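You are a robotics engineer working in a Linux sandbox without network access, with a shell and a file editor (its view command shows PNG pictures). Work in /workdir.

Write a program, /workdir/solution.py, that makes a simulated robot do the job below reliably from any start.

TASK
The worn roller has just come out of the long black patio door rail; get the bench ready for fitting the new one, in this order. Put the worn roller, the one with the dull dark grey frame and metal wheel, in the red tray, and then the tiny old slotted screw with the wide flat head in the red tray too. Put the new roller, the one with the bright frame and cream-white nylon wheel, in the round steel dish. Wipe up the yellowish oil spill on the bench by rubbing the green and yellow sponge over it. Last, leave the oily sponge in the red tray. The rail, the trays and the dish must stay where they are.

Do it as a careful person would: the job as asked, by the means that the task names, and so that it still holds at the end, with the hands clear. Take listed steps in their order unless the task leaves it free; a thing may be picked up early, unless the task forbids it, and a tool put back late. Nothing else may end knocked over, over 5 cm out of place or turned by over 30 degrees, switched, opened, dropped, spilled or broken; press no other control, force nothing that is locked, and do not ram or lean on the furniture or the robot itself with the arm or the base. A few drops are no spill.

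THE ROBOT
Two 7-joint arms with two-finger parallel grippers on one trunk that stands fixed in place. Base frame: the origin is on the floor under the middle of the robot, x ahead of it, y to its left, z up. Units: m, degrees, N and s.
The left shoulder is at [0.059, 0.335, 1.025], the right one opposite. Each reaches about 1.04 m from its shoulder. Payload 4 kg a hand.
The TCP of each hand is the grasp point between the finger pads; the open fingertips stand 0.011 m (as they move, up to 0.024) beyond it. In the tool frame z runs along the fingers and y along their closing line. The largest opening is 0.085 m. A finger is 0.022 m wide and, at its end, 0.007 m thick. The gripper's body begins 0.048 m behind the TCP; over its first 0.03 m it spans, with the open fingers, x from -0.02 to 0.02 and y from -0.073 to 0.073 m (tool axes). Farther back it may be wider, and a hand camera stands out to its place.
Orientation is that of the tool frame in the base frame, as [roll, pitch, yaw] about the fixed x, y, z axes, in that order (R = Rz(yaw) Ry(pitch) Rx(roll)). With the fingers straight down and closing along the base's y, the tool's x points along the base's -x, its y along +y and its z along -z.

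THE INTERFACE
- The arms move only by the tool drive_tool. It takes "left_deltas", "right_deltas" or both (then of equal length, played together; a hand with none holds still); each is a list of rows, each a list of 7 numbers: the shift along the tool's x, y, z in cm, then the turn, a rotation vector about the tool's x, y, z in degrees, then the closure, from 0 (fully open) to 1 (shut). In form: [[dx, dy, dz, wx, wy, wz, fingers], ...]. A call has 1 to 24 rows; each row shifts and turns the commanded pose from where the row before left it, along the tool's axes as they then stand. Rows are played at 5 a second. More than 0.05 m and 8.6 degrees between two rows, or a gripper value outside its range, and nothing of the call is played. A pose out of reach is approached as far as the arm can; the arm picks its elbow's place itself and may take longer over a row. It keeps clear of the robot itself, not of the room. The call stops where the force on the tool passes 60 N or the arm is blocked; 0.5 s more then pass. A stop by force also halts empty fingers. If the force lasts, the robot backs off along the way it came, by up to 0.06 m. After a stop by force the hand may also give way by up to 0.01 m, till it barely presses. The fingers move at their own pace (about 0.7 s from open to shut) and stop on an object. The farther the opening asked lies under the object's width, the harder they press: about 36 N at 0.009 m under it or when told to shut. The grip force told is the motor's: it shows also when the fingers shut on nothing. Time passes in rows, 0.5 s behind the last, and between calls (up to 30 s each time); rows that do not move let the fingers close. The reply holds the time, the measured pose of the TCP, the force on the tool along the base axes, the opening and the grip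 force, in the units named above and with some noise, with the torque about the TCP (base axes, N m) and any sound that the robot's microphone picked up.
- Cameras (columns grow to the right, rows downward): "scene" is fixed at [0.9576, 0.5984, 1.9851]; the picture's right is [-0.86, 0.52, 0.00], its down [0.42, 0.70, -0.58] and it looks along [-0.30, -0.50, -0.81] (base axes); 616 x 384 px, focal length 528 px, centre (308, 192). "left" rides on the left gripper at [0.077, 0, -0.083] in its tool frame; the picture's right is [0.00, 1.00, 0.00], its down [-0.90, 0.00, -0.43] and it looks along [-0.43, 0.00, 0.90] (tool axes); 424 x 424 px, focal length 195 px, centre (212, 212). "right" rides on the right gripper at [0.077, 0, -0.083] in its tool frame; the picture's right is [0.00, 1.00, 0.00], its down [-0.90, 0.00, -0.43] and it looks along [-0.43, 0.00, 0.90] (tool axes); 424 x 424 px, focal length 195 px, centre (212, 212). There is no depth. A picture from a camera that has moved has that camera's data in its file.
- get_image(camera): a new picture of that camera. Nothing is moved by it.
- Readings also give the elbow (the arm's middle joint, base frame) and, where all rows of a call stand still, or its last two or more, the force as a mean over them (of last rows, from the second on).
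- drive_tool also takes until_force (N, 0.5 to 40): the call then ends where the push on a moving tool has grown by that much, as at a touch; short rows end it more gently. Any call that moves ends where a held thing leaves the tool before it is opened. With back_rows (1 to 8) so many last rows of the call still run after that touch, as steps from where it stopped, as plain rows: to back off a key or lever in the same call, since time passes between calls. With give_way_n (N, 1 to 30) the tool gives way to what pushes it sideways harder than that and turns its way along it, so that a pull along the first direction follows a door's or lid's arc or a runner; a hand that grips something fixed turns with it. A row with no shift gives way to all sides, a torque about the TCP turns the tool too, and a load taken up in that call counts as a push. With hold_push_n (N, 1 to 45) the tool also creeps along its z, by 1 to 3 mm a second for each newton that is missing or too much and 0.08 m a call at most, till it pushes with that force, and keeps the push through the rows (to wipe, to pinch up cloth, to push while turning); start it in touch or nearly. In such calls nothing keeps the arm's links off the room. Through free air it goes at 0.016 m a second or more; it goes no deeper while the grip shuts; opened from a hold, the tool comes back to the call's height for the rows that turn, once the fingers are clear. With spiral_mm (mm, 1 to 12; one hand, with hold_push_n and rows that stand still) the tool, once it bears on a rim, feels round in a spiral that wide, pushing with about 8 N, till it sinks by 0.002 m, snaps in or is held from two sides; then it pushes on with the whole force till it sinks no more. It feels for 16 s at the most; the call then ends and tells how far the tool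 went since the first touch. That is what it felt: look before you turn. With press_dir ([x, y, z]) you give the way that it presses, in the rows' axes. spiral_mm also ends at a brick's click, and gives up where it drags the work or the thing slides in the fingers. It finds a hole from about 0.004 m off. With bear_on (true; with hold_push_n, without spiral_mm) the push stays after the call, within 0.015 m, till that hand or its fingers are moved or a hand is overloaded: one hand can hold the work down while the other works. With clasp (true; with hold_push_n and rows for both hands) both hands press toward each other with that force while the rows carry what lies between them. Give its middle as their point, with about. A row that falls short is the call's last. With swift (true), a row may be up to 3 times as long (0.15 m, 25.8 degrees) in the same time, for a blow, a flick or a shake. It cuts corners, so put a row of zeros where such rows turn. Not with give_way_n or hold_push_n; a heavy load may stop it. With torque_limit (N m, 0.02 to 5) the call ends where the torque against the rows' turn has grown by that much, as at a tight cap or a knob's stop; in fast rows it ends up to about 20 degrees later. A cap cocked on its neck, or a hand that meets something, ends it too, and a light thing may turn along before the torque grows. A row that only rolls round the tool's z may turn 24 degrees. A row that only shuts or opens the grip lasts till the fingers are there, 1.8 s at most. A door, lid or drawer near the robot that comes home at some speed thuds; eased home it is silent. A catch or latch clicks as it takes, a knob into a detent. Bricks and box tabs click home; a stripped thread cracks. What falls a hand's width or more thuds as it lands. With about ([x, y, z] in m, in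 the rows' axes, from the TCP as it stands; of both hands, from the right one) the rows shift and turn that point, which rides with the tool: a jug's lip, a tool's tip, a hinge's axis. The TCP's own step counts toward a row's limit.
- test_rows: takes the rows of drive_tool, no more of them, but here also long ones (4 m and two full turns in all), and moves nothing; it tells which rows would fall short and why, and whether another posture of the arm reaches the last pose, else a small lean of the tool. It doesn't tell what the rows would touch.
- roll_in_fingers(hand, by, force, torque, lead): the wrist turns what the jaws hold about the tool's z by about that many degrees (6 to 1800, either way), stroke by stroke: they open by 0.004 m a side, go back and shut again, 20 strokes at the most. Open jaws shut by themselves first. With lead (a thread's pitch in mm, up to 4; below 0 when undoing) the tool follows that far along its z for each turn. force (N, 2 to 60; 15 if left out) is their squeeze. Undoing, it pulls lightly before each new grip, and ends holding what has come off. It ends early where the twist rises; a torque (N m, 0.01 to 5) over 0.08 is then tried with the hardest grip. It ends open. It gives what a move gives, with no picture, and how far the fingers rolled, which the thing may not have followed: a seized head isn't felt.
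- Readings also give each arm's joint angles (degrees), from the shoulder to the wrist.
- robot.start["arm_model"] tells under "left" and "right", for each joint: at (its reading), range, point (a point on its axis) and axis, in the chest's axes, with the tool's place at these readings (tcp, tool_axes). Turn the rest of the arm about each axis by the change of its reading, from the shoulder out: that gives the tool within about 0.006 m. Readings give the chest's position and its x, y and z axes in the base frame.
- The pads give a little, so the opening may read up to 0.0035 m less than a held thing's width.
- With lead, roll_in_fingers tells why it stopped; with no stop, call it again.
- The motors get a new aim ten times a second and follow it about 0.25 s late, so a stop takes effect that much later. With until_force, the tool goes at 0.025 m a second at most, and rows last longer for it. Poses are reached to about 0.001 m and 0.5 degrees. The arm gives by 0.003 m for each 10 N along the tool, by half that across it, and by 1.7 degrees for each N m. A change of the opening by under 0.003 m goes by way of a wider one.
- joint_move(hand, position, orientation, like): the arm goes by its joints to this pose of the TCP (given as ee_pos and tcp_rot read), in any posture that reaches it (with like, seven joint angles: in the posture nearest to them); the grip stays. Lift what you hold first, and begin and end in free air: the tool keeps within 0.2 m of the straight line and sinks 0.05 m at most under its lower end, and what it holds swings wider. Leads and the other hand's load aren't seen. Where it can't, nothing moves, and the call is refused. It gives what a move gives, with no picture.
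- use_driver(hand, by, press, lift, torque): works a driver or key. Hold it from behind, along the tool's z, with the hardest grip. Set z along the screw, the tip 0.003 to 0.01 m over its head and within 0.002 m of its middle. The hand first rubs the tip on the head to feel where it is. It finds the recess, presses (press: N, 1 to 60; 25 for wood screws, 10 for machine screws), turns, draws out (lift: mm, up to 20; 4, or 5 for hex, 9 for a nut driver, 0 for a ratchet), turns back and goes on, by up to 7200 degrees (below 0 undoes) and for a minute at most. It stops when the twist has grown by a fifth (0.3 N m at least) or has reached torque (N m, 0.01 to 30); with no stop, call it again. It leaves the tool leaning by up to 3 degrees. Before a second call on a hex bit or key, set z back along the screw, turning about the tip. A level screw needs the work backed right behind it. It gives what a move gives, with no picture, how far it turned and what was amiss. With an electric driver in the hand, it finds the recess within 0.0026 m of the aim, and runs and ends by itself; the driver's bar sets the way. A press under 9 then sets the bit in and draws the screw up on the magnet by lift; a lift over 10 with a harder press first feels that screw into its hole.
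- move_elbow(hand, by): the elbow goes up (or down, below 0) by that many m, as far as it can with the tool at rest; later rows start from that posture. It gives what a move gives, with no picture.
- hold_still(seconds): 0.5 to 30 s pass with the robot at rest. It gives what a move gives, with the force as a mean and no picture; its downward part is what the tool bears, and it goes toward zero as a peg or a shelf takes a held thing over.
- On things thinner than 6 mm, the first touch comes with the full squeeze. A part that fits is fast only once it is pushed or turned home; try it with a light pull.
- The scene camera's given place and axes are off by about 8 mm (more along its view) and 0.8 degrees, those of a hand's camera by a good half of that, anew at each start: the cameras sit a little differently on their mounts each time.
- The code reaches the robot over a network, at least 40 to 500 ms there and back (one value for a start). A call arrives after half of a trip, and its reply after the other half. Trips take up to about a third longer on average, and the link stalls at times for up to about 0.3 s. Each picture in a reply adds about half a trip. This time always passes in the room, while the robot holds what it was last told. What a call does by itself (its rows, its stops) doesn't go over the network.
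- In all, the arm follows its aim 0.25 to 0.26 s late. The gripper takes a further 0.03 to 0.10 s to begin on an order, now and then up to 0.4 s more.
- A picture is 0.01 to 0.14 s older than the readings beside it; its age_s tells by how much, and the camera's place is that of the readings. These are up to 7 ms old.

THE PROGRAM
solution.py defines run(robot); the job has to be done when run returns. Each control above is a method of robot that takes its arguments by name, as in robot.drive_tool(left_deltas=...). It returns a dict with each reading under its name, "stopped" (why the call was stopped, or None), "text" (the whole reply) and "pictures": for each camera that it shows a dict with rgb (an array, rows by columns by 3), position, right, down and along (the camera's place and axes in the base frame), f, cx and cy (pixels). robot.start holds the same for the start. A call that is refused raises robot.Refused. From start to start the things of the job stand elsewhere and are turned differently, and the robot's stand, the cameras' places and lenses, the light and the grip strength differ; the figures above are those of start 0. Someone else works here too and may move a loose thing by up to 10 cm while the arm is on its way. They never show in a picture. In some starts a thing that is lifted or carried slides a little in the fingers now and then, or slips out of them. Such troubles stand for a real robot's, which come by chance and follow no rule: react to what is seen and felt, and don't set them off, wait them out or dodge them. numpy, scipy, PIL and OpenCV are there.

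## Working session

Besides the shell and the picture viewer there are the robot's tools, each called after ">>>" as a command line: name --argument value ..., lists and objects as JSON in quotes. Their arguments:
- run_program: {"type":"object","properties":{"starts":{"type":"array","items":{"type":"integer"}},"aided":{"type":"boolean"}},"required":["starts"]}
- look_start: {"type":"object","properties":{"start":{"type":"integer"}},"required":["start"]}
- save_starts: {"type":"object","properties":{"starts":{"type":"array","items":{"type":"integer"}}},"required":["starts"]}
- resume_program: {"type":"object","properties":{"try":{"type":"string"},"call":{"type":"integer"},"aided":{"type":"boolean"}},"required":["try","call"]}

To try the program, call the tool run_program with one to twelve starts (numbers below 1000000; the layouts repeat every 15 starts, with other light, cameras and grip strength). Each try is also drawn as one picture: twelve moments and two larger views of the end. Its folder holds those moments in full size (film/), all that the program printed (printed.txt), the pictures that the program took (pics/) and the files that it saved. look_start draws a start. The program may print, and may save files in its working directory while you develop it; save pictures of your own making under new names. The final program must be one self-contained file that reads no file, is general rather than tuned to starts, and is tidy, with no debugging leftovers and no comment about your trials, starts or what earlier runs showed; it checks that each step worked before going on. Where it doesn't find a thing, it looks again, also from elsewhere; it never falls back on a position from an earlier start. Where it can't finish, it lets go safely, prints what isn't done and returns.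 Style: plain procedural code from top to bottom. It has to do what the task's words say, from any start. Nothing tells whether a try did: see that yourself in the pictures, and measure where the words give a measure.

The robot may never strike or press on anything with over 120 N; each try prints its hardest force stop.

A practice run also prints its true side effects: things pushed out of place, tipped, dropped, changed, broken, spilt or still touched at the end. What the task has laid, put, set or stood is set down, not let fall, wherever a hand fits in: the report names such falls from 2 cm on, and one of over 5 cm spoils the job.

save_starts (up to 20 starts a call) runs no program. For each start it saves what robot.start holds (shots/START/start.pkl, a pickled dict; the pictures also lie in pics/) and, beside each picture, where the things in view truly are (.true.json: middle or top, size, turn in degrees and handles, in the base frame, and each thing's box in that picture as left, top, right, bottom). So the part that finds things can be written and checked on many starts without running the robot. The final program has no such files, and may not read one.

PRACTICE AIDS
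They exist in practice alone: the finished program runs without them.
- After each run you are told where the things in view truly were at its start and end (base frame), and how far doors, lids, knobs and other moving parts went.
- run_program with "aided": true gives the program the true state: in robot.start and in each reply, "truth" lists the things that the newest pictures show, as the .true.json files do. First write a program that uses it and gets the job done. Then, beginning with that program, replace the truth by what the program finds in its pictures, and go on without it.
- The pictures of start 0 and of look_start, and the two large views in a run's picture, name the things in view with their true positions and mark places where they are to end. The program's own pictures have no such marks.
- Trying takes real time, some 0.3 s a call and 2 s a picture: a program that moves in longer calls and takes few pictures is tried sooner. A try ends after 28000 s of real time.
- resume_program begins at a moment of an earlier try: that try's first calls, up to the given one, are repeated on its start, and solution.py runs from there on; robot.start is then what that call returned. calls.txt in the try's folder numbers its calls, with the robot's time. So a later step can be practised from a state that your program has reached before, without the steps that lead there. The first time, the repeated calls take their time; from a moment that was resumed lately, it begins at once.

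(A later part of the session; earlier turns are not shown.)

>>> run_program --starts '[156,150,151,152,153,154,155,157,158,159,161,162]' --aided true

```text
start 156: the program ran to its end; ended at 513 s after 216 calls; force stops 0; side effects: none; picture: runs/032_start156/film.png
truly, at the start (base frame, m): worn door roller middle [0.468, 0.133, 0.918], turned -70.0 degrees; red scrap tray middle [0.68, 0.22, 0.875], turned -90.0 degrees; new nylon roller middle [0.739, -0.071, 0.867], turned -140.0 degrees; parts dish middle [0.488, -0.228, 0.882], turned -139.0 degrees; sponge middle [0.84, 0.222, 0.876]; worn wheel at the rail's vice end middle [0.452, 0.149, 0.918], turned to 0.0 degrees (shut 0.0, open 360.0); driver chuck middle [0.453, -0.378, 0.885], turned to -0.0 degrees (shut 0.0, open 360.0); deck board offcut middle [0.488, 0.284, 0.872], turned -90.0 degrees; torque collar middle [0.452, -0.406, 0.885], turned to 80.0 degrees (shut 0.0, open 240.0); direction switch middle [0.419, -0.456, 0.885], slid to 0.014 (shut 0.0, open 0.014); driver trigger middle [0.489, -0.444, 0.885], slid to -0.0 (shut 0.0, open 0.008)
truly, at the end (base frame, m): worn door roller middle [0.668, 0.197, 0.871], turned 0.0 degrees; red scrap tray middle [0.681, 0.22, 0.875], turned -90.0 degrees; old slotted screw middle [0.71, 0.2, 0.868], turned 83.0 degrees; new nylon roller middle [0.485, -0.236, 0.871], turned -165.0 degrees; parts dish middle [0.488, -0.228, 0.882], turned -139.0 degrees; sponge middle [0.681, 0.244, 0.88]; direction switch middle [0.419, -0.456, 0.885], slid to 0.014 (shut 0.0, open 0.014); torque collar middle [0.452, -0.406, 0.885], turned to 80.0 degrees (shut 0.0, open 240.0); patio door rail middle [0.479, 0.52, 0.898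], turned -90.0 degrees; cordless driver middle [0.499, -0.47, 0.885], turned 86.0 degrees; driver chuck middle [0.453, -0.378, 0.885], turned to -0.0 degrees (shut 0.0, open 360.0); driver trigger middle [0.489, -0.444, 0.885], slid to -0.0 (shut 0.0, open 0.008); orange-latched battery middle [0.583, -0.476, 0.885], turned 86.0 degrees; orange front battery latch middle [0.593, -0.448, 0.885], turned to -0.0 degrees (shut 0.0, open 7.0); orange rear battery latch middle [0.589, -0.504, 0.885], turned to -0.0 degrees (shut 0.0, open 7.0); deck board offcut middle [0.488, 0.284, 0.872], turned -90.0 degrees
truly, parts that move: worn wheel at the rail's vice end turns from 0 (shut) to 360 (open) degrees: 0 at the start, 0 to 2.3 on the way, 2.3 at the end; driver chuck turns from 0 (shut) to 360 (open) degrees: -0 at the start, -0 to -0 on the way, -0 at the end; torque collar turns from 0 (shut) to 240 (open) degrees: 80 at the start, 80 to 80 on the way, 80 at the end; direction switch slides from 0 (shut) to 14 (open) mm: 14 at the start, 14 to 14 on the way, 14 at the end; driver trigger slides from 0 (shut) to 8 (open) mm: -0 at the start, -0 to -0 on the way, -0 at the end; orange front battery latch turns from 0 (shut) to 7 (open) degrees: -0 at the start, -0 to -0 on the way, -0 at the end; nylon roller wheel turns from 0 (shut) to 360 (open) degrees: -0 at the start, -0.6 to 0.2 on the way, -0.6 at the end; pliers handle turns from 0 (shut) to 26 (open) degrees: 11 at the start, 11 to 11 on the way, 11 at the end
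The job is done.

start 150: the program ran to its end; ended at 311 s after 147 calls; force stops 0; side effects: none; picture: runs/032_start150/film.png
truly, at the start (base frame, m): worn door roller middle [0.518, 0.133, 0.918], turned -70.0 degrees; red scrap tray middle [0.73, 0.22, 0.875], turned -90.0 degrees; old slotted screw middle [0.737, -0.081, 0.868], turned -77.0 degrees; new nylon roller middle [0.809, -0.09, 0.867], turned 63.0 degrees; parts dish middle [0.526, -0.133, 0.882], turned 87.0 degrees; sponge middle [0.77, 0.07, 0.876]; worn wheel at the rail's vice end middle [0.502, 0.149, 0.918], turned to 0.0 degrees (shut 0.0, open 360.0); deck board offcut middle [0.538, 0.284, 0.872], turned -90.0 degrees; driver chuck middle [0.503, -0.378, 0.885], turned to -0.0 degrees (shut 0.0, open 360.0); torque collar middle [0.502, -0.406, 0.885], turned to 80.0 degrees (shut 0.0, open 240.0); direction switch middle [0.469, -0.456, 0.885], slid to 0.014 (shut 0.0, open 0.014); driver trigger middle [0.539, -0.444, 0.885], slid to -0.0 (shut 0.0, open 0.008); cordless driver middle [0.549, -0.47, 0.885], turned 86.0 degrees; patio door rail middle [0.529, 0.52, 0.898], turned -90.0 degrees; orange front battery latch middle [0.643, -0.448, 0.885], turned to -0.0 degrees (shut 0.0, open 7.0)
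truly, at the end (base frame, m): worn door roller middle [0.72, 0.197, 0.871], turned -1.0 degrees; red scrap tray middle [0.733, 0.22, 0.875], turned -91.0 degrees; old slotted screw middle [0.767, 0.202, 0.872], turned -47.0 degrees; new nylon roller middle [0.532, -0.127, 0.871], turned -1.0 degrees; parts dish middle [0.526, -0.133, 0.882], turned 87.0 degrees; sponge middle [0.737, 0.245, 0.88]; direction switch middle [0.469, -0.456, 0.885], slid to 0.014 (shut 0.0, open 0.014); torque collar middle [0.502, -0.406, 0.885], turned to 80.0 degrees (shut 0.0, open 240.0); patio door rail middle [0.529, 0.52, 0.898], turned -90.0 degrees; driver chuck middle [0.503, -0.378, 0.885], turned to -0.0 degrees (shut 0.0, open 360.0); cordless driver middle [0.549, -0.47, 0.885], turned 86.0 degrees; driver trigger middle [0.539, -0.444, 0.885], slid to -0.0 (shut 0.0, open 0.008); deck board offcut middle [0.538, 0.284, 0.872], turned -90.0 degrees
truly, parts that move: worn wheel at the rail's vice end turns from 0 (shut) to 360 (open) degrees: 0 at the start, 0 to 1.4 on the way, 1.4 at the end; driver chuck turns from 0 (shut) to 360 (open) degrees: -0 at the start, -0 to -0 on the way, -0 at the end; torque collar turns from 0 (shut) to 240 (open) degrees: 80 at the start, 80 to 80 on the way, 80 at the end; direction switch slides from 0 (shut) to 14 (open) mm: 14 at the start, 14 to 14 on the way, 14 at the end; driver trigger slides from 0 (shut) to 8 (open) mm: -0 at the start, -0 to -0 on the way, -0 at the end; orange front battery latch turns from 0 (shut) to 7 (open) degrees: -0 at the start, -0 to -0 on the way, -0 at the end; nylon roller wheel turns from 0 (shut) to 360 (open) degrees: -0 at the start, -0 to 2.7 on the way, 2.4 at the end; pliers handle turns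 from 0 (shut) to 26 (open) degrees: 11 at the start, 11 to 11 on the way, 11 at the end
The job is done.

start 151: the program ran to its end; ended at 304 s after 138 calls; force stops 0; side effects: none; picture: runs/032_start151/film.png
truly, at the start (base frame, m): worn door roller middle [0.307, 0.495, 0.918], turned -25.0 degrees; red scrap tray middle [0.396, 0.707, 0.875], turned -45.0 degrees; old slotted screw middle [0.319, 0.665, 0.868], turned -155.0 degrees; new nylon roller middle [0.768, 0.679, 0.867], turned -18.0 degrees; parts dish middle [0.532, 0.271, 0.882], turned -179.0 degrees; sponge middle [0.53, 0.63, 0.876]; worn wheel at the rail's vice end middle [0.285, 0.496, 0.918], turned to 0.0 degrees (shut 0.0, open 360.0); deck board offcut middle [0.215, 0.617, 0.872], turned -45.0 degrees; driver chuck middle [0.659, 0.124, 0.885], turned to -0.0 degrees (shut 0.0, open 360.0); torque collar middle [0.677, 0.103, 0.885], turned to 80.0 degrees (shut 0.0, open 240.0); direction switch middle [0.69, 0.045, 0.885], slid to 0.014 (shut 0.0, open 0.014)
truly, at the end (base frame, m): worn door roller middle [0.416, 0.683, 0.871], turned 16.0 degrees; red scrap tray middle [0.396, 0.707, 0.875], turned -45.0 degrees; old slotted screw middle [0.436, 0.72, 0.872], turned -154.0 degrees; new nylon roller middle [0.543, 0.277, 0.871], turned -1.0 degrees; parts dish middle [0.532, 0.271, 0.882], turned -179.0 degrees; sponge middle [0.455, 0.605, 0.892]; deck board offcut middle [0.215, 0.617, 0.872], turned -45.0 degrees; worn wheel at the rail's vice end middle [0.399, 0.668, 0.871], turned to 3.5 degrees (shut 0.0, open 360.0); nylon roller wheel middle [0.522, 0.268, 0.871], turned to 2.6 degrees (shut 0.0, open 360.0); old hollow rivet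 middle [0.46, 0.7, 0.866], turned -45.0 degrees; new hollow rivet middle [0.592, 0.689, 0.866], turned -127.0 degrees
truly, parts that move: worn wheel at the rail's vice end turns from 0 (shut) to 360 (open) degrees: 0 at the start, 0 to 3.5 on the way, 3.5 at the end; driver chuck turns from 0 (shut) to 360 (open) degrees: -0 at the start, -0 to -0 on the way, -0 at the end; torque collar turns from 0 (shut) to 240 (open) degrees: 80 at the start, 80 to 80 on the way, 80 at the end; direction switch slides from 0 (shut) to 14 (open) mm: 14 at the start, 14 to 14 on the way, 14 at the end; driver trigger slides from 0 (shut) to 8 (open) mm: -0 at the start, -0 to -0 on the way, -0 at the end; orange front battery latch turns from 0 (shut) to 7 (open) degrees: -0 at the start, -0 to -0 on the way, -0 at the end; nylon roller wheel turns from 0 (shut) to 360 (open) degrees: -0 at the start, -0 to 2.6 on the way, 2.6 at the end; pliers handle turns from 0 (shut) to 26 (open) degrees: 11 at the start, 11 to 11 on the way, 11 at the end
The job is done.

start 152: the program ran to its end; ended at 303 s after 142 calls; force stops 0; side effects: none; picture: runs/032_start152/film.png
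truly, at the start (base frame, m): worn door roller middle [0.518, 0.083, 0.918], turned -70.0 degrees; red scrap tray middle [0.73, 0.17, 0.875], turned -90.0 degrees; old slotted screw middle [0.643, 0.135, 0.868], turned -140.0 degrees; new nylon roller middle [0.732, -0.133, 0.867], turned -56.0 degrees; parts dish middle [0.51, -0.243, 0.882], turned -167.0 degrees; sponge middle [0.847, -0.142, 0.876]; worn wheel at the rail's vice end middle [0.502, 0.099, 0.918], turned to 0.0 degrees (shut 0.0, open 360.0); driver chuck middle [0.503, -0.428, 0.885], turned to -0.0 degrees (shut 0.0, open 360.0); torque collar middle [0.502, -0.456, 0.885], turned to 80.0 degrees (shut 0.0, open 240.0); deck board offcut middle [0.538, 0.234, 0.872], turned -90.0 degrees; direction switch middle [0.469, -0.506, 0.885], slid to 0.014 (shut 0.0, open 0.014); driver trigger middle [0.539, -0.494, 0.885], slid to -0.0 (shut 0.0, open 0.008); cordless driver middle [0.549, -0.52, 0.885], turned 86.0 degrees; nylon roller wheel middle [0.713, -0.121, 0.867], turned to -0.0 degrees (shut 0.0, open 360.0); orange front battery latch middle [0.643, -0.498, 0.885], turned to -0.0 degrees (shut 0.0, open 7.0)
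truly, at the end (base frame, m): worn door roller middle [0.716, 0.146, 0.871], turned -2.0 degrees; red scrap tray middle [0.73, 0.17, 0.875], turned -90.0 degrees; old slotted screw middle [0.766, 0.152, 0.872], turned -139.0 degrees; new nylon roller middle [0.517, -0.234, 0.871], turned -1.0 degrees; parts dish middle [0.51, -0.243, 0.882], turned -167.0 degrees; sponge middle [0.73, 0.194, 0.88]; direction switch middle [0.469, -0.506, 0.885], slid to 0.014 (shut 0.0, open 0.014); patio door rail middle [0.529, 0.47, 0.898], turned -90.0 degrees; torque collar middle [0.502, -0.456, 0.885], turned to 80.0 degrees (shut 0.0, open 240.0); driver chuck middle [0.503, -0.428, 0.885], turned to -0.0 degrees (shut 0.0, open 360.0); cordless driver middle [0.549, -0.52, 0.885], turned 86.0 degrees; driver trigger middle [0.539, -0.494, 0.885], slid to -0.0 (shut 0.0, open 0.008); nylon roller wheel middle [0.496, -0.243, 0.871], turned to -2.2 degrees (shut 0.0, open 360.0); orange front battery latch middle [0.643, -0.498, 0.885], turned to -0.0 degrees (shut 0.0, open 7.0); orange-latched battery middle [0.633, -0.526, 0.885], turned 86.0 degrees; deck board offcut middle [0.538, 0.234, 0.872], turned -90.0 degrees
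truly, parts that move: worn wheel at the rail's vice end turns from 0 (shut) to 360 (open) degrees: 0 at the start, 0 to 3 on the way, 3 at the end; driver chuck turns from 0 (shut) to 360 (open) degrees: -0 at the start, -0 to -0 on the way, -0 at the end; torque collar turns from 0 (shut) to 240 (open) degrees: 80 at the start, 80 to 80 on the way, 80 at the end; direction switch slides from 0 (shut) to 14 (open) mm: 14 at the start, 14 to 14 on the way, 14 at the end; driver trigger slides from 0 (shut) to 8 (open) mm: -0 at the start, -0 to -0 on the way, -0 at the end; nylon roller wheel turns from 0 (shut) to 360 (open) degrees: -0 at the start, -3.2 to -0 on the way, -2.2 at the end; orange front battery latch turns from 0 (shut) to 7 (open) degrees: -0 at the start, -0 to -0 on the way, -0 at the end; pliers handle turns from 0 (shut) to 26 (open) degrees: 11 at the start, 11 to 11 on the way, 11 at the end
The job is done.

start 153: the program ran to its end; ended at 321 s after 145 calls; force stops 0; side effects: none; picture: runs/032_start153/film.png
truly, at the start (base frame, m): worn door roller middle [0.518, 0.083, 0.918], turned -70.0 degrees; red scrap tray middle [0.73, 0.17, 0.875], turned -90.0 degrees; old slotted screw middle [0.562, 0.016, 0.868], turned 0.0 degrees; new nylon roller middle [0.592, -0.17, 0.867], turned -60.0 degrees; parts dish middle [0.58, -0.338, 0.882], turned -19.0 degrees; sponge middle [0.77, 0.02, 0.876]; worn wheel at the rail's vice end middle [0.502, 0.099, 0.918], turned to 0.0 degrees (shut 0.0, open 360.0); nylon roller wheel middle [0.574, -0.157, 0.867], turned to -0.0 degrees (shut 0.0, open 360.0); driver chuck middle [0.503, -0.428, 0.885], turned to -0.0 degrees (shut 0.0, open 360.0); torque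 collar middle [0.502, -0.456, 0.885], turned to 80.0 degrees (shut 0.0, open 240.0); deck board offcut middle [0.538, 0.234, 0.872], turned -90.0 degrees; direction switch middle [0.469, -0.506, 0.885], slid to 0.014 (shut 0.0, open 0.014); driver trigger middle [0.539, -0.494, 0.885], slid to -0.0 (shut 0.0, open 0.008); cordless driver middle [0.549, -0.52, 0.885], turned 86.0 degrees; orange front battery latch middle [0.643, -0.498, 0.885], turned to -0.0 degrees (shut 0.0, open 7.0)
truly, at the end (base frame, m): worn door roller middle [0.717, 0.144, 0.871], turned 1.0 degrees; red scrap tray middle [0.73, 0.17, 0.875], turned -90.0 degrees; old slotted screw middle [0.766, 0.152, 0.872], turned 45.0 degrees; new nylon roller middle [0.582, -0.33, 0.871], turned 30.0 degrees; parts dish middle [0.58, -0.338, 0.882], turned -19.0 degrees; sponge middle [0.73, 0.192, 0.88]; direction switch middle [0.469, -0.506, 0.885], slid to 0.014 (shut 0.0, open 0.014); torque collar middle [0.502, -0.456, 0.885], turned to 80.0 degrees (shut 0.0, open 240.0); driver chuck middle [0.503, -0.428, 0.885], turned to -0.0 degrees (shut 0.0, open 360.0); patio door rail middle [0.529, 0.47, 0.898], turned -90.0 degrees; cordless driver middle [0.549, -0.52, 0.885], turned 86.0 degrees; driver trigger middle [0.539, -0.494, 0.885], slid to -0.0 (shut 0.0, open 0.008); nylon roller wheel middle [0.569, -0.349, 0.871], turned to -0.4 degrees (shut 0.0, open 360.0); orange front battery latch middle [0.643, -0.498, 0.885], turned to -0.0 degrees (shut 0.0, open 7.0); orange-latched battery middle [0.633, -0.526, 0.885], turned 86.0 degrees; deck board offcut middle [0.538, 0.234, 0.872], turned -90.0 degrees
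truly, parts that move: worn wheel at the rail's vice end turns from 0 (shut) to 360 (open) degrees: 0 at the start, 0 to 1.9 on the way, 1.9 at the end; nylon roller wheel turns from 0 (shut) to 360 (open) degrees: -0 at the start, -0.4 to 0.7 on the way, -0.4 at the end; driver chuck turns from 0 (shut) to 360 (open) degrees: -0 at the start, -0 to -0 on the way, -0 at the end; torque collar turns from 0 (shut) to 240 (open) degrees: 80 at the start, 80 to 80 on the way, 80 at the end; direction switch slides from 0 (shut) to 14 (open) mm: 14 at the start, 14 to 14 on the way, 14 at the end; driver trigger slides from 0 (shut) to 8 (open) mm: -0 at the start, -0 to -0 on the way, -0 at the end; orange front battery latch turns from 0 (shut) to 7 (open) degrees: -0 at the start, -0 to -0 on the way, -0 at the end; pliers handle turns from 0 (shut) to 26 (open) degrees: 11 at the start, 11 to 11 on the way, 11 at the end
The job is done.

start 154: the program ran to its end; ended at 366 s after 162 calls; force stops 0; side effects: none; picture: runs/032_start154/film.png
truly, at the start (base frame, m): worn door roller middle [0.468, 0.083, 0.918], turned -70.0 degrees; red scrap tray middle [0.68, 0.17, 0.875], turned -90.0 degrees; old slotted screw middle [0.452, -0.176, 0.868], turned -177.0 degrees; new nylon roller middle [0.927, -0.078, 0.867], turned 150.0 degrees; parts dish middle [0.495, -0.289, 0.882], turned 102.0 degrees; sponge middle [0.726, -0.108, 0.876]; worn wheel at the rail's vice end middle [0.452, 0.099, 0.918], turned to 0.0 degrees (shut 0.0, open 360.0); deck board offcut middle [0.488, 0.234, 0.872], turned -90.0 degrees; driver chuck middle [0.453, -0.428, 0.885], turned to -0.0 degrees (shut 0.0, open 360.0); torque collar middle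 [0.452, -0.456, 0.885], turned to 80.0 degrees (shut 0.0, open 240.0); driver trigger middle [0.489, -0.494, 0.885], slid to -0.0 (shut 0.0, open 0.008); direction switch middle [0.419, -0.506, 0.885], slid to 0.014 (shut 0.0, open 0.014); cordless driver middle [0.499, -0.52, 0.885], turned 86.0 degrees; orange front battery latch middle [0.593, -0.498, 0.885], turned to -0.0 degrees (shut 0.0, open 7.0)
truly, at the end (base frame, m): worn door roller middle [0.679, 0.128, 0.871], turned -45.0 degrees; red scrap tray middle [0.68, 0.17, 0.875], turned -90.0 degrees; old slotted screw middle [0.719, 0.153, 0.872], turned -124.0 degrees; new nylon roller middle [0.489, -0.294, 0.871], turned 179.0 degrees; parts dish middle [0.495, -0.289, 0.882], turned 102.0 degrees; sponge middle [0.68, 0.192, 0.88]; direction switch middle [0.419, -0.506, 0.885], slid to 0.014 (shut 0.0, open 0.014); patio door rail middle [0.479, 0.47, 0.898], turned -90.0 degrees; torque collar middle [0.452, -0.456, 0.885], turned to 80.0 degrees (shut 0.0, open 240.0); driver chuck middle [0.453, -0.428, 0.885], turned to -0.0 degrees (shut 0.0, open 360.0); cordless driver middle [0.499, -0.52, 0.885], turned 86.0 degrees; driver trigger middle [0.489, -0.494, 0.885], slid to -0.0 (shut 0.0, open 0.008); orange front battery latch middle [0.593, -0.498, 0.885], turned to -0.0 degrees (shut 0.0, open 7.0); orange-latched battery middle [0.583, -0.526, 0.885], turned 86.0 degrees; nylon roller wheel middle [0.51, -0.285, 0.871], turned to -4.9 degrees (shut 0.0, open 360.0); deck board offcut middle [0.488, 0.234, 0.872], turned -90.0 degrees
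truly, parts that move: worn wheel at the rail's vice end turns from 0 (shut) to 360 (open) degrees: 0 at the start, 0 to 2 on the way, 1.8 at the end; driver chuck turns from 0 (shut) to 360 (open) degrees: -0 at the start, -0 to -0 on the way, -0 at the end; torque collar turns from 0 (shut) to 240 (open) degrees: 80 at the start, 80 to 80 on the way, 80 at the end; driver trigger slides from 0 (shut) to 8 (open) mm: -0 at the start, -0 to -0 on the way, -0 at the end; direction switch slides from 0 (shut) to 14 (open) mm: 14 at the start, 14 to 14 on the way, 14 at the end; orange front battery latch turns from 0 (shut) to 7 (open) degrees: -0 at the start, -0 to -0 on the way, -0 at the end; nylon roller wheel turns from 0 (shut) to 360 (open) degrees: -0 at the start, -6 to -0 on the way, -4.9 at the end; pliers handle turns from 0 (shut) to 26 (open) degrees: 11 at the start, 11 to 11 on the way, 11 at the end
The job is done.

start 155: the program ran to its end; ended at 332 s after 139 calls; force stops 0; side effects: none; picture: runs/032_start155/film.png
truly, at the start (base frame, m): worn door roller middle [0.518, 0.083, 0.918], turned -70.0 degrees; red scrap tray middle [0.73, 0.17, 0.875], turned -90.0 degrees; old slotted screw middle [0.511, -0.137, 0.868], turned 152.0 degrees; new nylon roller middle [0.874, -0.165, 0.867], turned -8.0 degrees; parts dish middle [0.585, -0.323, 0.882], turned -93.0 degrees; sponge middle [0.623, -0.157, 0.876]; worn wheel at the rail's vice end middle [0.502, 0.099, 0.918], turned to 0.0 degrees (shut 0.0, open 360.0); deck board offcut middle [0.538, 0.234, 0.872], turned -90.0 degrees; patio door rail middle [0.529, 0.47, 0.898], turned -90.0 degrees; driver chuck middle [0.503, -0.429, 0.885], turned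 to -0.0 degrees (shut 0.0, open 360.0)
truly, at the end (base frame, m): worn door roller middle [0.717, 0.145, 0.871], turned -1.0 degrees; red scrap tray middle [0.73, 0.17, 0.875], turned -90.0 degrees; old slotted screw middle [0.766, 0.151, 0.872], turned -178.0 degrees; new nylon roller middle [0.598, -0.317, 0.871], turned -1.0 degrees; parts dish middle [0.585, -0.323, 0.882], turned -93.0 degrees; sponge middle [0.728, 0.196, 0.88]; direction switch middle [0.469, -0.506, 0.885], slid to 0.014 (shut 0.0, open 0.014); torque collar middle [0.501, -0.456, 0.885], turned to 80.0 degrees (shut 0.0, open 240.0); driver chuck middle [0.503, -0.429, 0.885], turned to -0.0 degrees (shut 0.0, open 360.0); patio door rail middle [0.529, 0.47, 0.898], turned -90.0 degrees; cordless driver middle [0.549, -0.52, 0.885], turned 86.0 degrees; driver trigger middle [0.539, -0.494, 0.885], slid to -0.0 (shut 0.0, open 0.008); nylon roller wheel middle [0.577, -0.327, 0.871], turned to 1.6 degrees (shut 0.0, open 360.0); deck board offcut middle [0.538, 0.234, 0.872], turned -90.0 degrees
truly, parts that move: worn wheel at the rail's vice end turns from 0 (shut) to 360 (open) degrees: 0 at the start, 0 to 1.7 on the way, 1.7 at the end; driver chuck turns from 0 (shut) to 360 (open) degrees: -0 at the start, -0 to -0 on the way, -0 at the end; direction switch slides from 0 (shut) to 14 (open) mm: 14 at the start, 14 to 14 on the way, 14 at the end; torque collar turns from 0 (shut) to 240 (open) degrees: 80 at the start, 80 to 80 on the way, 80 at the end; driver trigger slides from 0 (shut) to 8 (open) mm: -0 at the start, -0 to -0 on the way, -0 at the end; nylon roller wheel turns from 0 (shut) to 360 (open) degrees: -0 at the start, -0 to 1.6 on the way, 1.6 at the end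; orange front battery latch turns from 0 (shut) to 7 (open) degrees: -0 at the start, -0 to -0 on the way, -0 at the end; pliers handle turns from 0 (shut) to 26 (open) degrees: 11 at the start, 11 to 11 on the way, 11 at the end
The job is done.

start 157: the program ran to its end; ended at 381 s after 155 calls; force stops 0; side effects: none; picture: runs/032_start157/film.png
truly, at the start (base frame, m): worn door roller middle [0.518, 0.083, 0.918], turned -70.0 degrees; red scrap tray middle [0.73, 0.17, 0.875], turned -90.0 degrees; new nylon roller middle [0.82, -0.082, 0.867], turned 26.0 degrees; parts dish middle [0.572, -0.268, 0.882], turned -66.0 degrees; sponge middle [0.909, 0.195, 0.876]; worn wheel at the rail's vice end middle [0.502, 0.099, 0.918], turned to 0.0 degrees (shut 0.0, open 360.0); deck board offcut middle [0.538, 0.234, 0.872], turned -90.0 degrees; patio door rail middle [0.529, 0.47, 0.898], turned -90.0 degrees; driver chuck middle [0.503, -0.429, 0.885], turned to -0.0 degrees (shut 0.0, open 360.0)
truly, at the end (base frame, m): worn door roller middle [0.718, 0.147, 0.871], turned -1.0 degrees; red scrap tray middle [0.73, 0.17, 0.875], turned -90.0 degrees; old slotted screw middle [0.765, 0.151, 0.872], turned -29.0 degrees; new nylon roller middle [0.578, -0.262, 0.871], turned 0.0 degrees; parts dish middle [0.572, -0.268, 0.882], turned -66.0 degrees; sponge middle [0.729, 0.195, 0.88]; direction switch middle [0.469, -0.506, 0.885], slid to 0.014 (shut 0.0, open 0.014); torque collar middle [0.501, -0.456, 0.885], turned to 80.0 degrees (shut 0.0, open 240.0); patio door rail middle [0.529, 0.47, 0.898], turned -90.0 degrees; driver chuck middle [0.503, -0.429, 0.885], turned to -0.0 degrees (shut 0.0, open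 360.0); cordless driver middle [0.549, -0.52, 0.885], turned 86.0 degrees; driver trigger middle [0.539, -0.494, 0.885], slid to -0.0 (shut 0.0, open 0.008); nylon roller wheel middle [0.557, -0.272, 0.871], turned to 1.8 degrees (shut 0.0, open 360.0); orange front battery latch middle [0.643, -0.498, 0.885], turned to -0.0 degrees (shut 0.0, open 7.0); orange-latched battery middle [0.633, -0.526, 0.885], turned 86.0 degrees; deck board offcut middle [0.538, 0.234, 0.872], turned -90.0 degrees
truly, parts that move: worn wheel at the rail's vice end turns from 0 (shut) to 360 (open) degrees: 0 at the start, 0 to 2.5 on the way, 2.5 at the end; driver chuck turns from 0 (shut) to 360 (open) degrees: -0 at the start, -0 to -0 on the way, -0 at the end; direction switch slides from 0 (shut) to 14 (open) mm: 14 at the start, 14 to 14 on the way, 14 at the end; torque collar turns from 0 (shut) to 240 (open) degrees: 80 at the start, 80 to 80 on the way, 80 at the end; driver trigger slides from 0 (shut) to 8 (open) mm: -0 at the start, -0 to -0 on the way, -0 at the end; orange front battery latch turns from 0 (shut) to 7 (open) degrees: -0 at the start, -0 to -0 on the way, -0 at the end; nylon roller wheel turns from 0 (shut) to 360 (open) degrees: -0 at the start, -0 to 2 on the way, 1.8 at the end; pliers handle turns from 0 (shut) to 26 (open) degrees: 11 at the start, 11 to 11 on the way, 11 at the end
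The job is done.

start 158: the program ran to its end; ended at 331 s after 150 calls; force stops 0; side effects: none; picture: runs/032_start158/film.png
truly, at the start (base frame, m): worn door roller middle [0.518, 0.183, 0.918], turned -70.0 degrees; red scrap tray middle [0.73, 0.27, 0.875], turned -90.0 degrees; new nylon roller middle [0.803, -0.297, 0.867], turned 128.0 degrees; parts dish middle [0.552, -0.183, 0.882], turned 133.0 degrees; sponge middle [0.77, 0.12, 0.876]; worn wheel at the rail's vice end middle [0.502, 0.199, 0.918], turned to 0.0 degrees (shut 0.0, open 360.0); driver chuck middle [0.503, -0.329, 0.885], turned to -0.0 degrees (shut 0.0, open 360.0); torque collar middle [0.501, -0.356, 0.885], turned to 80.0 degrees (shut 0.0, open 240.0); deck board offcut middle [0.538, 0.334, 0.872], turned -90.0 degrees; direction switch middle [0.469, -0.406, 0.885], slid to 0.014 (shut 0.0, open 0.014); driver trigger middle [0.539, -0.394, 0.885], slid to -0.0 (shut 0.0, open 0.008); cordless driver middle [0.549, -0.42, 0.885], turned 86.0 degrees
truly, at the end (base frame, m): worn door roller middle [0.732, 0.226, 0.871], turned -45.0 degrees; red scrap tray middle [0.73, 0.27, 0.875], turned -90.0 degrees; old slotted screw middle [0.768, 0.251, 0.872], turned -98.0 degrees; new nylon roller middle [0.548, -0.189, 0.871], turned -165.0 degrees; parts dish middle [0.552, -0.183, 0.882], turned 133.0 degrees; sponge middle [0.73, 0.293, 0.88]; direction switch middle [0.469, -0.406, 0.885], slid to 0.014 (shut 0.0, open 0.014); cordless driver middle [0.549, -0.42, 0.885], turned 86.0 degrees; torque collar middle [0.501, -0.356, 0.885], turned to 80.0 degrees (shut 0.0, open 240.0); driver trigger middle [0.539, -0.394, 0.885], slid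 to -0.0 (shut 0.0, open 0.008); driver chuck middle [0.503, -0.329, 0.885], turned to -0.0 degrees (shut 0.0, open 360.0); patio door rail middle [0.529, 0.57, 0.898], turned -90.0 degrees; deck board offcut middle [0.538, 0.334, 0.872], turned -90.0 degrees; orange-latched battery middle [0.633, -0.426, 0.885], turned 86.0 degrees; orange front battery latch middle [0.643, -0.398, 0.885], turned to -0.0 degrees (shut 0.0, open 7.0)
truly, parts that move: worn wheel at the rail's vice end turns from 0 (shut) to 360 (open) degrees: 0 at the start, 0 to 2.2 on the way, 2.2 at the end; driver chuck turns from 0 (shut) to 360 (open) degrees: -0 at the start, -0 to -0 on the way, -0 at the end; torque collar turns from 0 (shut) to 240 (open) degrees: 80 at the start, 80 to 80 on the way, 80 at the end; direction switch slides from 0 (shut) to 14 (open) mm: 14 at the start, 14 to 14 on the way, 14 at the end; driver trigger slides from 0 (shut) to 8 (open) mm: -0 at the start, -0 to -0 on the way, -0 at the end; orange front battery latch turns from 0 (shut) to 7 (open) degrees: -0 at the start, -0 to -0 on the way, -0 at the end; nylon roller wheel turns from 0 (shut) to 360 (open) degrees: -0 at the start, -0.4 to 0.3 on the way, 0.3 at the end; pliers handle turns from 0 (shut) to 26 (open) degrees: 11 at the start, 11 to 11 on the way, 11 at the end
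The job is done.

start 159: the program ran to its end; ended at 304 s after 146 calls; force stops 0; side effects: none; picture: runs/032_start159/film.png
truly, at the start (base frame, m): worn door roller middle [0.518, 0.133, 0.918], turned -70.0 degrees; red scrap tray middle [0.73, 0.22, 0.875], turned -90.0 degrees; old slotted screw middle [0.484, 0.103, 0.868], turned -33.0 degrees; new nylon roller middle [0.745, -0.342, 0.867], turned 75.0 degrees; parts dish middle [0.575, -0.204, 0.882], turned 33.0 degrees; sponge middle [0.881, -0.054, 0.876]; worn wheel at the rail's vice end middle [0.502, 0.149, 0.918], turned to 0.0 degrees (shut 0.0, open 360.0); driver chuck middle [0.503, -0.379, 0.885], turned to -0.0 degrees (shut 0.0, open 360.0); deck board offcut middle [0.538, 0.284, 0.872], turned -90.0 degrees; torque collar middle [0.501, -0.406, 0.885], turned to 80.0 degrees (shut 0.0, open 240.0); direction switch middle [0.469, -0.456, 0.885], slid to 0.014 (shut 0.0, open 0.014); driver trigger middle [0.539, -0.444, 0.885], slid to -0.0 (shut 0.0, open 0.008); cordless driver middle [0.549, -0.47, 0.885], turned 86.0 degrees; orange front battery latch middle [0.643, -0.448, 0.885], turned to -0.0 degrees (shut 0.0, open 7.0); orange-latched battery middle [0.633, -0.476, 0.885], turned 86.0 degrees; nylon roller wheel middle [0.749, -0.364, 0.867], turned to -0.0 degrees (shut 0.0, open 360.0)
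truly, at the end (base frame, m): worn door roller middle [0.733, 0.176, 0.871], turned -45.0 degrees; red scrap tray middle [0.73, 0.22, 0.875], turned -90.0 degrees; old slotted screw middle [0.757, 0.201, 0.872], turned 12.0 degrees; new nylon roller middle [0.578, -0.197, 0.871], turned 15.0 degrees; parts dish middle [0.575, -0.204, 0.882], turned 33.0 degrees; sponge middle [0.728, 0.245, 0.88]; direction switch middle [0.469, -0.456, 0.885], slid to 0.014 (shut 0.0, open 0.014); torque collar middle [0.501, -0.406, 0.885], turned to 80.0 degrees (shut 0.0, open 240.0); patio door rail middle [0.529, 0.52, 0.898], turned -90.0 degrees; driver chuck middle [0.503, -0.379, 0.885], turned to -0.0 degrees (shut 0.0, open 360.0); cordless driver middle [0.549, -0.47, 0.885], turned 86.0 degrees; driver trigger middle [0.539, -0.444, 0.885], slid to -0.0 (shut 0.0, open 0.008); deck board offcut middle [0.538, 0.284, 0.872], turned -90.0 degrees; orange-latched battery middle [0.633, -0.476, 0.885], turned 86.0 degrees; orange front battery latch middle [0.643, -0.448, 0.885], turned to -0.0 degrees (shut 0.0, open 7.0); orange rear battery latch middle [0.639, -0.505, 0.885], turned to -0.0 degrees (shut 0.0, open 7.0)
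truly, parts that move: worn wheel at the rail's vice end turns from 0 (shut) to 360 (open) degrees: 0 at the start, 0 to 1.6 on the way, 1.6 at the end; driver chuck turns from 0 (shut) to 360 (open) degrees: -0 at the start, -0 to -0 on the way, -0 at the end; torque collar turns from 0 (shut) to 240 (open) degrees: 80 at the start, 80 to 80 on the way, 80 at the end; direction switch slides from 0 (shut) to 14 (open) mm: 14 at the start, 14 to 14 on the way, 14 at the end; driver trigger slides from 0 (shut) to 8 (open) mm: -0 at the start, -0 to -0 on the way, -0 at the end; orange front battery latch turns from 0 (shut) to 7 (open) degrees: -0 at the start, -0 to -0 on the way, -0 at the end; nylon roller wheel turns from 0 (shut) to 360 (open) degrees: -0 at the start, -0.7 to 0.1 on the way, 0 at the end; orange rear battery latch turns from 0 (shut) to 7 (open) degrees: -0 at the start, -0 to -0 on the way, -0 at the end
The job is done.

start 161: the program ran to its end; ended at 330 s after 145 calls; force stops 0; side effects: none; picture: runs/032_start161/film.png
truly, at the start (base frame, m): worn door roller middle [0.468, 0.083, 0.918], turned -70.0 degrees; red scrap tray middle [0.68, 0.17, 0.875], turned -90.0 degrees; old slotted screw middle [0.577, -0.126, 0.868], turned -169.0 degrees; new nylon roller middle [0.792, -0.32, 0.867], turned -15.0 degrees; parts dish middle [0.458, -0.217, 0.882], turned -169.0 degrees; sponge middle [0.739, -0.121, 0.876]; worn wheel at the rail's vice end middle [0.452, 0.099, 0.918], turned to 0.0 degrees (shut 0.0, open 360.0); deck board offcut middle [0.488, 0.234, 0.872], turned -90.0 degrees; driver chuck middle [0.453, -0.428, 0.885], turned to -0.0 degrees (shut 0.0, open 360.0); torque collar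 middle [0.452, -0.456, 0.885], turned to 80.0 degrees (shut 0.0, open 240.0); direction switch middle [0.419, -0.506, 0.885], slid to 0.014 (shut 0.0, open 0.014); driver trigger middle [0.489, -0.494, 0.885], slid to -0.0 (shut 0.0, open 0.008); cordless driver middle [0.499, -0.52, 0.885], turned 86.0 degrees; orange front battery latch middle [0.593, -0.498, 0.885], turned to -0.0 degrees (shut 0.0, open 7.0); patio door rail middle [0.479, 0.47, 0.898], turned -90.0 degrees; orange-latched battery middle [0.583, -0.526, 0.885], turned 86.0 degrees
truly, at the end (base frame, m): worn door roller middle [0.682, 0.127, 0.871], turned -46.0 degrees; red scrap tray middle [0.68, 0.17, 0.875], turned -90.0 degrees; old slotted screw middle [0.717, 0.151, 0.872], turned -138.0 degrees; new nylon roller middle [0.461, -0.208, 0.871], turned 29.0 degrees; parts dish middle [0.458, -0.217, 0.882], turned -169.0 degrees; sponge middle [0.678, 0.193, 0.88]; direction switch middle [0.419, -0.506, 0.885], slid to 0.014 (shut 0.0, open 0.014); patio door rail middle [0.479, 0.47, 0.898], turned -90.0 degrees; torque collar middle [0.452, -0.456, 0.885], turned to 80.0 degrees (shut 0.0, open 240.0); driver chuck middle [0.453, -0.428, 0.885], turned to -0.0 degrees (shut 0.0, open 360.0); cordless driver middle [0.499, -0.52, 0.885], turned 86.0 degrees; driver trigger middle [0.489, -0.494, 0.885], slid to -0.0 (shut 0.0, open 0.008); orange-latched battery middle [0.583, -0.526, 0.885], turned 86.0 degrees; nylon roller wheel middle [0.448, -0.226, 0.871], turned to 0.4 degrees (shut 0.0, open 360.0); deck board offcut middle [0.488, 0.234, 0.872], turned -90.0 degrees
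truly, parts that move: worn wheel at the rail's vice end turns from 0 (shut) to 360 (open) degrees: 0 at the start, 0 to 2.7 on the way, 2.7 at the end; driver chuck turns from 0 (shut) to 360 (open) degrees: -0 at the start, -0 to -0 on the way, -0 at the end; torque collar turns from 0 (shut) to 240 (open) degrees: 80 at the start, 80 to 80 on the way, 80 at the end; direction switch slides from 0 (shut) to 14 (open) mm: 14 at the start, 14 to 14 on the way, 14 at the end; driver trigger slides from 0 (shut) to 8 (open) mm: -0 at the start, -0 to -0 on the way, -0 at the end; orange front battery latch turns from 0 (shut) to 7 (open) degrees: -0 at the start, -0 to -0 on the way, -0 at the end; nylon roller wheel turns from 0 (shut) to 360 (open) degrees: -0 at the start, -0.9 to 0.4 on the way, 0.4 at the end; pliers handle turns from 0 (shut) to 26 (open) degrees: 11 at the start, 11 to 11 on the way, 11 at the end
The job is done.

start 162: the program ran to its end; ended at 324 s after 150 calls; force stops 0; side effects: none; picture: runs/032_start162/film.png
truly, at the start (base frame, m): worn door roller middle [0.568, 0.133, 0.918], turned -70.0 degrees; red scrap tray middle [0.78, 0.22, 0.875], turned -90.0 degrees; new nylon roller middle [0.804, -0.078, 0.867], turned 127.0 degrees; parts dish middle [0.612, -0.236, 0.882], turned 175.0 degrees; sponge middle [0.82, 0.07, 0.876]; worn wheel at the rail's vice end middle [0.552, 0.149, 0.918], turned to 0.0 degrees (shut 0.0, open 360.0); deck board offcut middle [0.588, 0.284, 0.872], turned -90.0 degrees; driver chuck middle [0.553, -0.379, 0.885], turned to -0.0 degrees (shut 0.0, open 360.0); torque collar middle [0.551, -0.406, 0.885], turned to 80.0 degrees (shut 0.0, open 240.0); direction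 switch middle [0.519, -0.456, 0.885], slid to 0.014 (shut 0.0, open 0.014); driver trigger middle [0.589, -0.444, 0.885], slid to -0.0 (shut 0.0, open 0.008); cordless driver middle [0.599, -0.47, 0.885], turned 86.0 degrees
truly, at the end (base frame, m): worn door roller middle [0.768, 0.198, 0.871], turned 1.0 degrees; red scrap tray middle [0.78, 0.22, 0.875], turned -90.0 degrees; old slotted screw middle [0.816, 0.201, 0.872], turned -42.0 degrees; new nylon roller middle [0.604, -0.232, 0.871], turned 121.0 degrees; parts dish middle [0.612, -0.236, 0.882], turned 175.0 degrees; sponge middle [0.783, 0.247, 0.88]; direction switch middle [0.519, -0.456, 0.885], slid to 0.014 (shut 0.0, open 0.014); torque collar middle [0.551, -0.406, 0.885], turned to 80.0 degrees (shut 0.0, open 240.0); patio door rail middle [0.579, 0.52, 0.898], turned -90.0 degrees; driver chuck middle [0.553, -0.379, 0.885], turned to -0.0 degrees (shut 0.0, open 360.0); cordless driver middle [0.599, -0.47, 0.885], turned 86.0 degrees; driver trigger middle [0.589, -0.444, 0.885], slid to -0.0 (shut 0.0, open 0.008); deck board offcut middle [0.588, 0.284, 0.872], turned -90.0 degrees; nylon roller wheel middle [0.623, -0.245, 0.871], turned to -2.7 degrees (shut 0.0, open 360.0)
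truly, parts that move: worn wheel at the rail's vice end turns from 0 (shut) to 360 (open) degrees: 0 at the start, 0 to 2.4 on the way, 2.3 at the end; driver chuck turns from 0 (shut) to 360 (open) degrees: -0 at the start, -0 to -0 on the way, -0 at the end; torque collar turns from 0 (shut) to 240 (open) degrees: 80 at the start, 80 to 80 on the way, 80 at the end; direction switch slides from 0 (shut) to 14 (open) mm: 14 at the start, 14 to 14 on the way, 14 at the end; driver trigger slides from 0 (shut) to 8 (open) mm: -0 at the start, -0 to -0 on the way, -0 at the end; nylon roller wheel turns from 0 (shut) to 360 (open) degrees: -0 at the start, -4.4 to -0 on the way, -2.7 at the end; orange front battery latch turns from 0 (shut) to 7 (open) degrees: -0 at the start, -0 to -0 on the way, -0 at the end; pliers handle turns from 0 (shut) to 26 (open) degrees: 11 at the start, 11 to 11 on the way, 11 at the end
The job is done.
```

```bash
cd /workdir; ls; ls runs 2>/dev/null | tail -15; cat tr.sh; sh tr.sh 151 rub | cut -c1-260 | head -120
```

```text
bak
bexp.sh
build.sh
cal.py
clean.py
col.py
collect.py
crop.py
dbg.py
debug.py
droptest.py
ed.py
ev.py
exp.py
exphead.py
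fin.py
mont.py
movetest.py
o1.py
o2.py
o3.py
ortho.py
pics
rect.py
runs
shots
solution.py
src
start0
t1.py
t10.py
t10b.py
t11.py
t12.py
t13.py
t14.py
t15.py
t16.py
t17.py
t18.py
t19.py
t2.py
t3.py
t4.py
t5.py
t6.py
t7.py
t8.py
t8b.py
t9.py
tile.py
tr.sh
trk.py
v
031_start171
031_start178
031_start186
032_start150
032_start151
032_start152
032_start153
032_start154
032_start155
032_start156
032_start157
032_start158
032_start159
032_start161
032_start162
d=$(ls -d runs/*_start$1 | tail -1); grep -v -e brightness -e '< travel' -e 'places {' -e oil_patches -e '< specks' $d/trace.txt | sed -n "/${2:-move_to}/,/${3:-ZZZ}/p" | sed -e 's/the force on the tool changed.*/touch/; s/  */ /g; s/until_force/uf/; s/ drive//; s/stopped in//; s/(\w* hand)//; s/side=1 //' | cut -c1-170
> rub <(799, 3)>
 #112 left 10 t 255.8 [0.5513, 0.4632, 0.9137] F [0.3, 0.2, -0.8] w 0.0412 g 6.4 
 #113 left 9 uf=4 t 258.1 [0.5518, 0.4618, 0.8988] F [0.4, 0.2, 2.5] w 0.0412 g 6.6  row 8 : touch
 #114 left 24 hold_push_n=6 t 263.6 [0.529, 0.462, 0.8939] F [2.2, 2.8, 4.1] w 0.0417 g 7.3 
 #115 left 24 hold_push_n=6 t 269.1 [0.5117, 0.5011, 0.8929] F [2.1, -2.8, 6.2] w 0.0417 g 7.9 
 #116 left 10 hold_push_n=6 t 271.7 [0.5041, 0.5096, 0.8923] F [-3.4, 2.0, 6.9] w 0.0417 g 8.2 
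 #117 left 4 t 273.1 [0.5054, 0.5086, 0.9413] F [0.5, 0.7, -0.2] w 0.0412 g 5.7 
< rub => True (102.4s)
 #118 left 4 t 274.6 [0.4283, 0.4887, 0.9697] F [-0.5, 0.6, -1.1] w 0.0412 g 5.8 
 #119 pic v27 left
 < spot red tray [v27] [0.3955 0.707 0.8596] 0.008 => {at=[0.4066 0.695 0.8596] score=0.337 yaw=135.1} 
 < spot red tray [v27] [0.3955 0.707 0.8596] 0.12 => {at=[0.4066 0.695 0.8596] score=0.337 yaw=135.1} 
 < spot blue tray [v27] [0.6206 0.6998 0.8596] 0.008 => None 
 < spot blue tray [v27] [0.6206 0.6998 0.8596] 0.12 => None 
 < spot dish [v27] [0.5314 0.2718 0.8596] 0.008 => None 
 < spot dish [v27] [0.5314 0.2718 0.8596] 0.12 => None 
 < spot screwdriver [v27] [0.739 0.4641 0.8596] 0.008 => None 
 < spot screwdriver [v27] [0.739 0.4641 0.8596] 0.12 => None 
 < spot worn roller [v27] [0.4154 0.6822 0.8636] 0.008 => {at=[0.4151 0.6838 0.8636] score=0.3538 yaw=13.17} 
 < spot new roller [v27] [0.5425 0.276 0.8636] 0.008 => None 
 < spot new roller [v27] [0.5425 0.276 0.8636] 0.12 => None 
< oil_left => [] (9.9s)
> move_to sponge red tray
 > deliver red tray
 > check_container red tray
 #120 left 9 t 278.1 [0.3185, 0.6862, 0.9697] F [-0.8, 0.0, 0.1] w 0.0412 g 5.0 
 #121 pic v28 left
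 < spot red tray [v28] [0.3955 0.707 0.8596] 0.008 => {at=[0.3953 0.7065 0.8596] score=0.453 yaw=135} 
 < spot blue tray [v28] [0.6206 0.6998 0.8596] 0.008 => None 
 < spot blue tray [v28] [0.6206 0.6998 0.8596] 0.12 => None 
 < spot worn roller [v28] [0.4154 0.6822 0.8636] 0.008 => {at=[0.4158 0.6819 0.8636] score=0.5438 yaw=14.26} 
 < spot red tray [v28] [0.3955 0.707 0.8596] 0.012 => {at=[0.3953 0.7065 0.8596] score=0.453 yaw=135} 
 < check_container => None (18.3s)
 > set_down [ 0.3767 0.7243 0.899 405.1073 3.6 ]
 #122 left 5 t 280.4 [0.3774, 0.7232, 0.9454] F [0.7, -0.7, -0.5] w 0.0412 g 5.5 
 #123 left 1 uf=6 t 281.2 [0.3755, 0.7246, 0.9446] F [0.8, -0.5, -1.0] w 0.0412 g 5.5 
 #124 left 1 uf=6 t 282.1 [0.3777, 0.7237, 0.943] F [-0.2, 0.2, -0.4] w 0.0412 g 5.8 
 #125 left 7 uf=4 t 284.2 [0.3764, 0.7247, 0.9109] F [0.0, 0.4, -0.1] w 0.0412 g 5.5 
 #126 left 8 uf=3 t 286.1 [0.3776, 0.725, 0.9028] F [0.1, -0.2, 1.8] w 0.0412 g 7.1  row 7 : touch
 #127 left 1 t 287.0 [0.3772, 0.7247, 0.9042] F [-0.7, -0.5, 1.4] w 0.0412 g 6.8 
 #128 left 5 t 288.8 [0.3772, 0.7247, 0.9036] F [0.8, 0.6, 0.1] w 0.0687 g 0.0 
 #129 left 5 t 290.4 [0.3775, 0.7251, 0.9624] F [-0.8, -0.1, -1.1] w 0.0687 g 0.0 
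 < set_down => None (50.5s)
 < deliver => None (69.2s)
 > look_after sponge
 #130 left 3 t 291.9 [0.3774, 0.7251, 0.9626] F [1.5, 0.4, -0.3] w 0.0846 g 0.0 
 #131 pic v29 left
 < spot red tray [v29] [0.3955 0.707 0.8596] 0.008 => None 
 < spot red tray [v29] [0.3955 0.707 0.8596] 0.12 => None 
 < spot blue tray [v29] [0.6206 0.6998 0.8596] 0.008 => None 
 < spot blue tray [v29] [0.6206 0.6998 0.8596] 0.12 => None 
 < spot worn roller [v29] [0.4154 0.6822 0.8636] 0.008 => None 
 < spot worn roller [v29] [0.4154 0.6822 0.8636] 0.12 => None 
 < spot sponge [v29] [0.3781 0.7262 0.8674] 0.035 => {at=[0.3706 0.7432 0.8636] score=0.3124 yaw=134.7} 
 < look_after => None (8.0s)
< move_to => None (77.2s)
 #132 left 14 t 296.3 [0.5578, 0.2714, 1.0194] F [0.7, 0.2, -0.3] w 0.0846 g 0.0 
#133 pic v30 left
#134 pic v31 left
< spot dish [v31] [0.5314 0.2718 0.8596] 0.008 => {at=[0.5311 0.2713 0.8596] score=0.4738 yaw=0} 
< spot screwdriver [v31] [0.739 0.4641 0.8596] 0.008 => None 
< spot screwdriver [v31] [0.739 0.4641 0.8596] 0.12 => None 
< spot new roller [v31] [0.5425 0.276 0.8636] 0.008 => {at=[0.5422 0.2761 0.8636] score=0.5056 yaw=-0.7451} 
 #135 left 13 t 300.5 [0.4142, 0.7237, 1.0181] F [0.2, -0.3, -0.1] w 0.0846 g 0.1 
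#136 pic v32 left
#137 pic v33 left
< spot red tray [v33] [0.3955 0.707 0.8596] 0.008 => {at=[0.3955 0.7072 0.8596] score=0.4531 yaw=135.1} 
< spot blue tray [v33] [0.6206 0.6998 0.8596] 0.008 => {at=[0.6214 0.6994 0.8596] score=0.478 yaw=44.9} 
< spot sponge [v33] [0.3706 0.7432 0.8636] 0.008 => None 
< spot sponge [v33] [0.3706 0.7432 0.8636] 0.12 => None 
< spot worn roller [v33] [0.4154 0.6822 0.8636] 0.008 => {at=[0.4162 0.6813 0.8636] score=0.4621 yaw=15.19} 
< spot screw [v33] [0.4355 0.7188 0.8636] 0.06 => {at=[0.4358 0.719 0.8636] score=0.6133 yaw=26.99} 
 #138 left 9 t 303.6 [0.3578, 0.4542, 1.1654] F [-0.8, 0.3, 0.1] w 0.0846 g 0.0 
```

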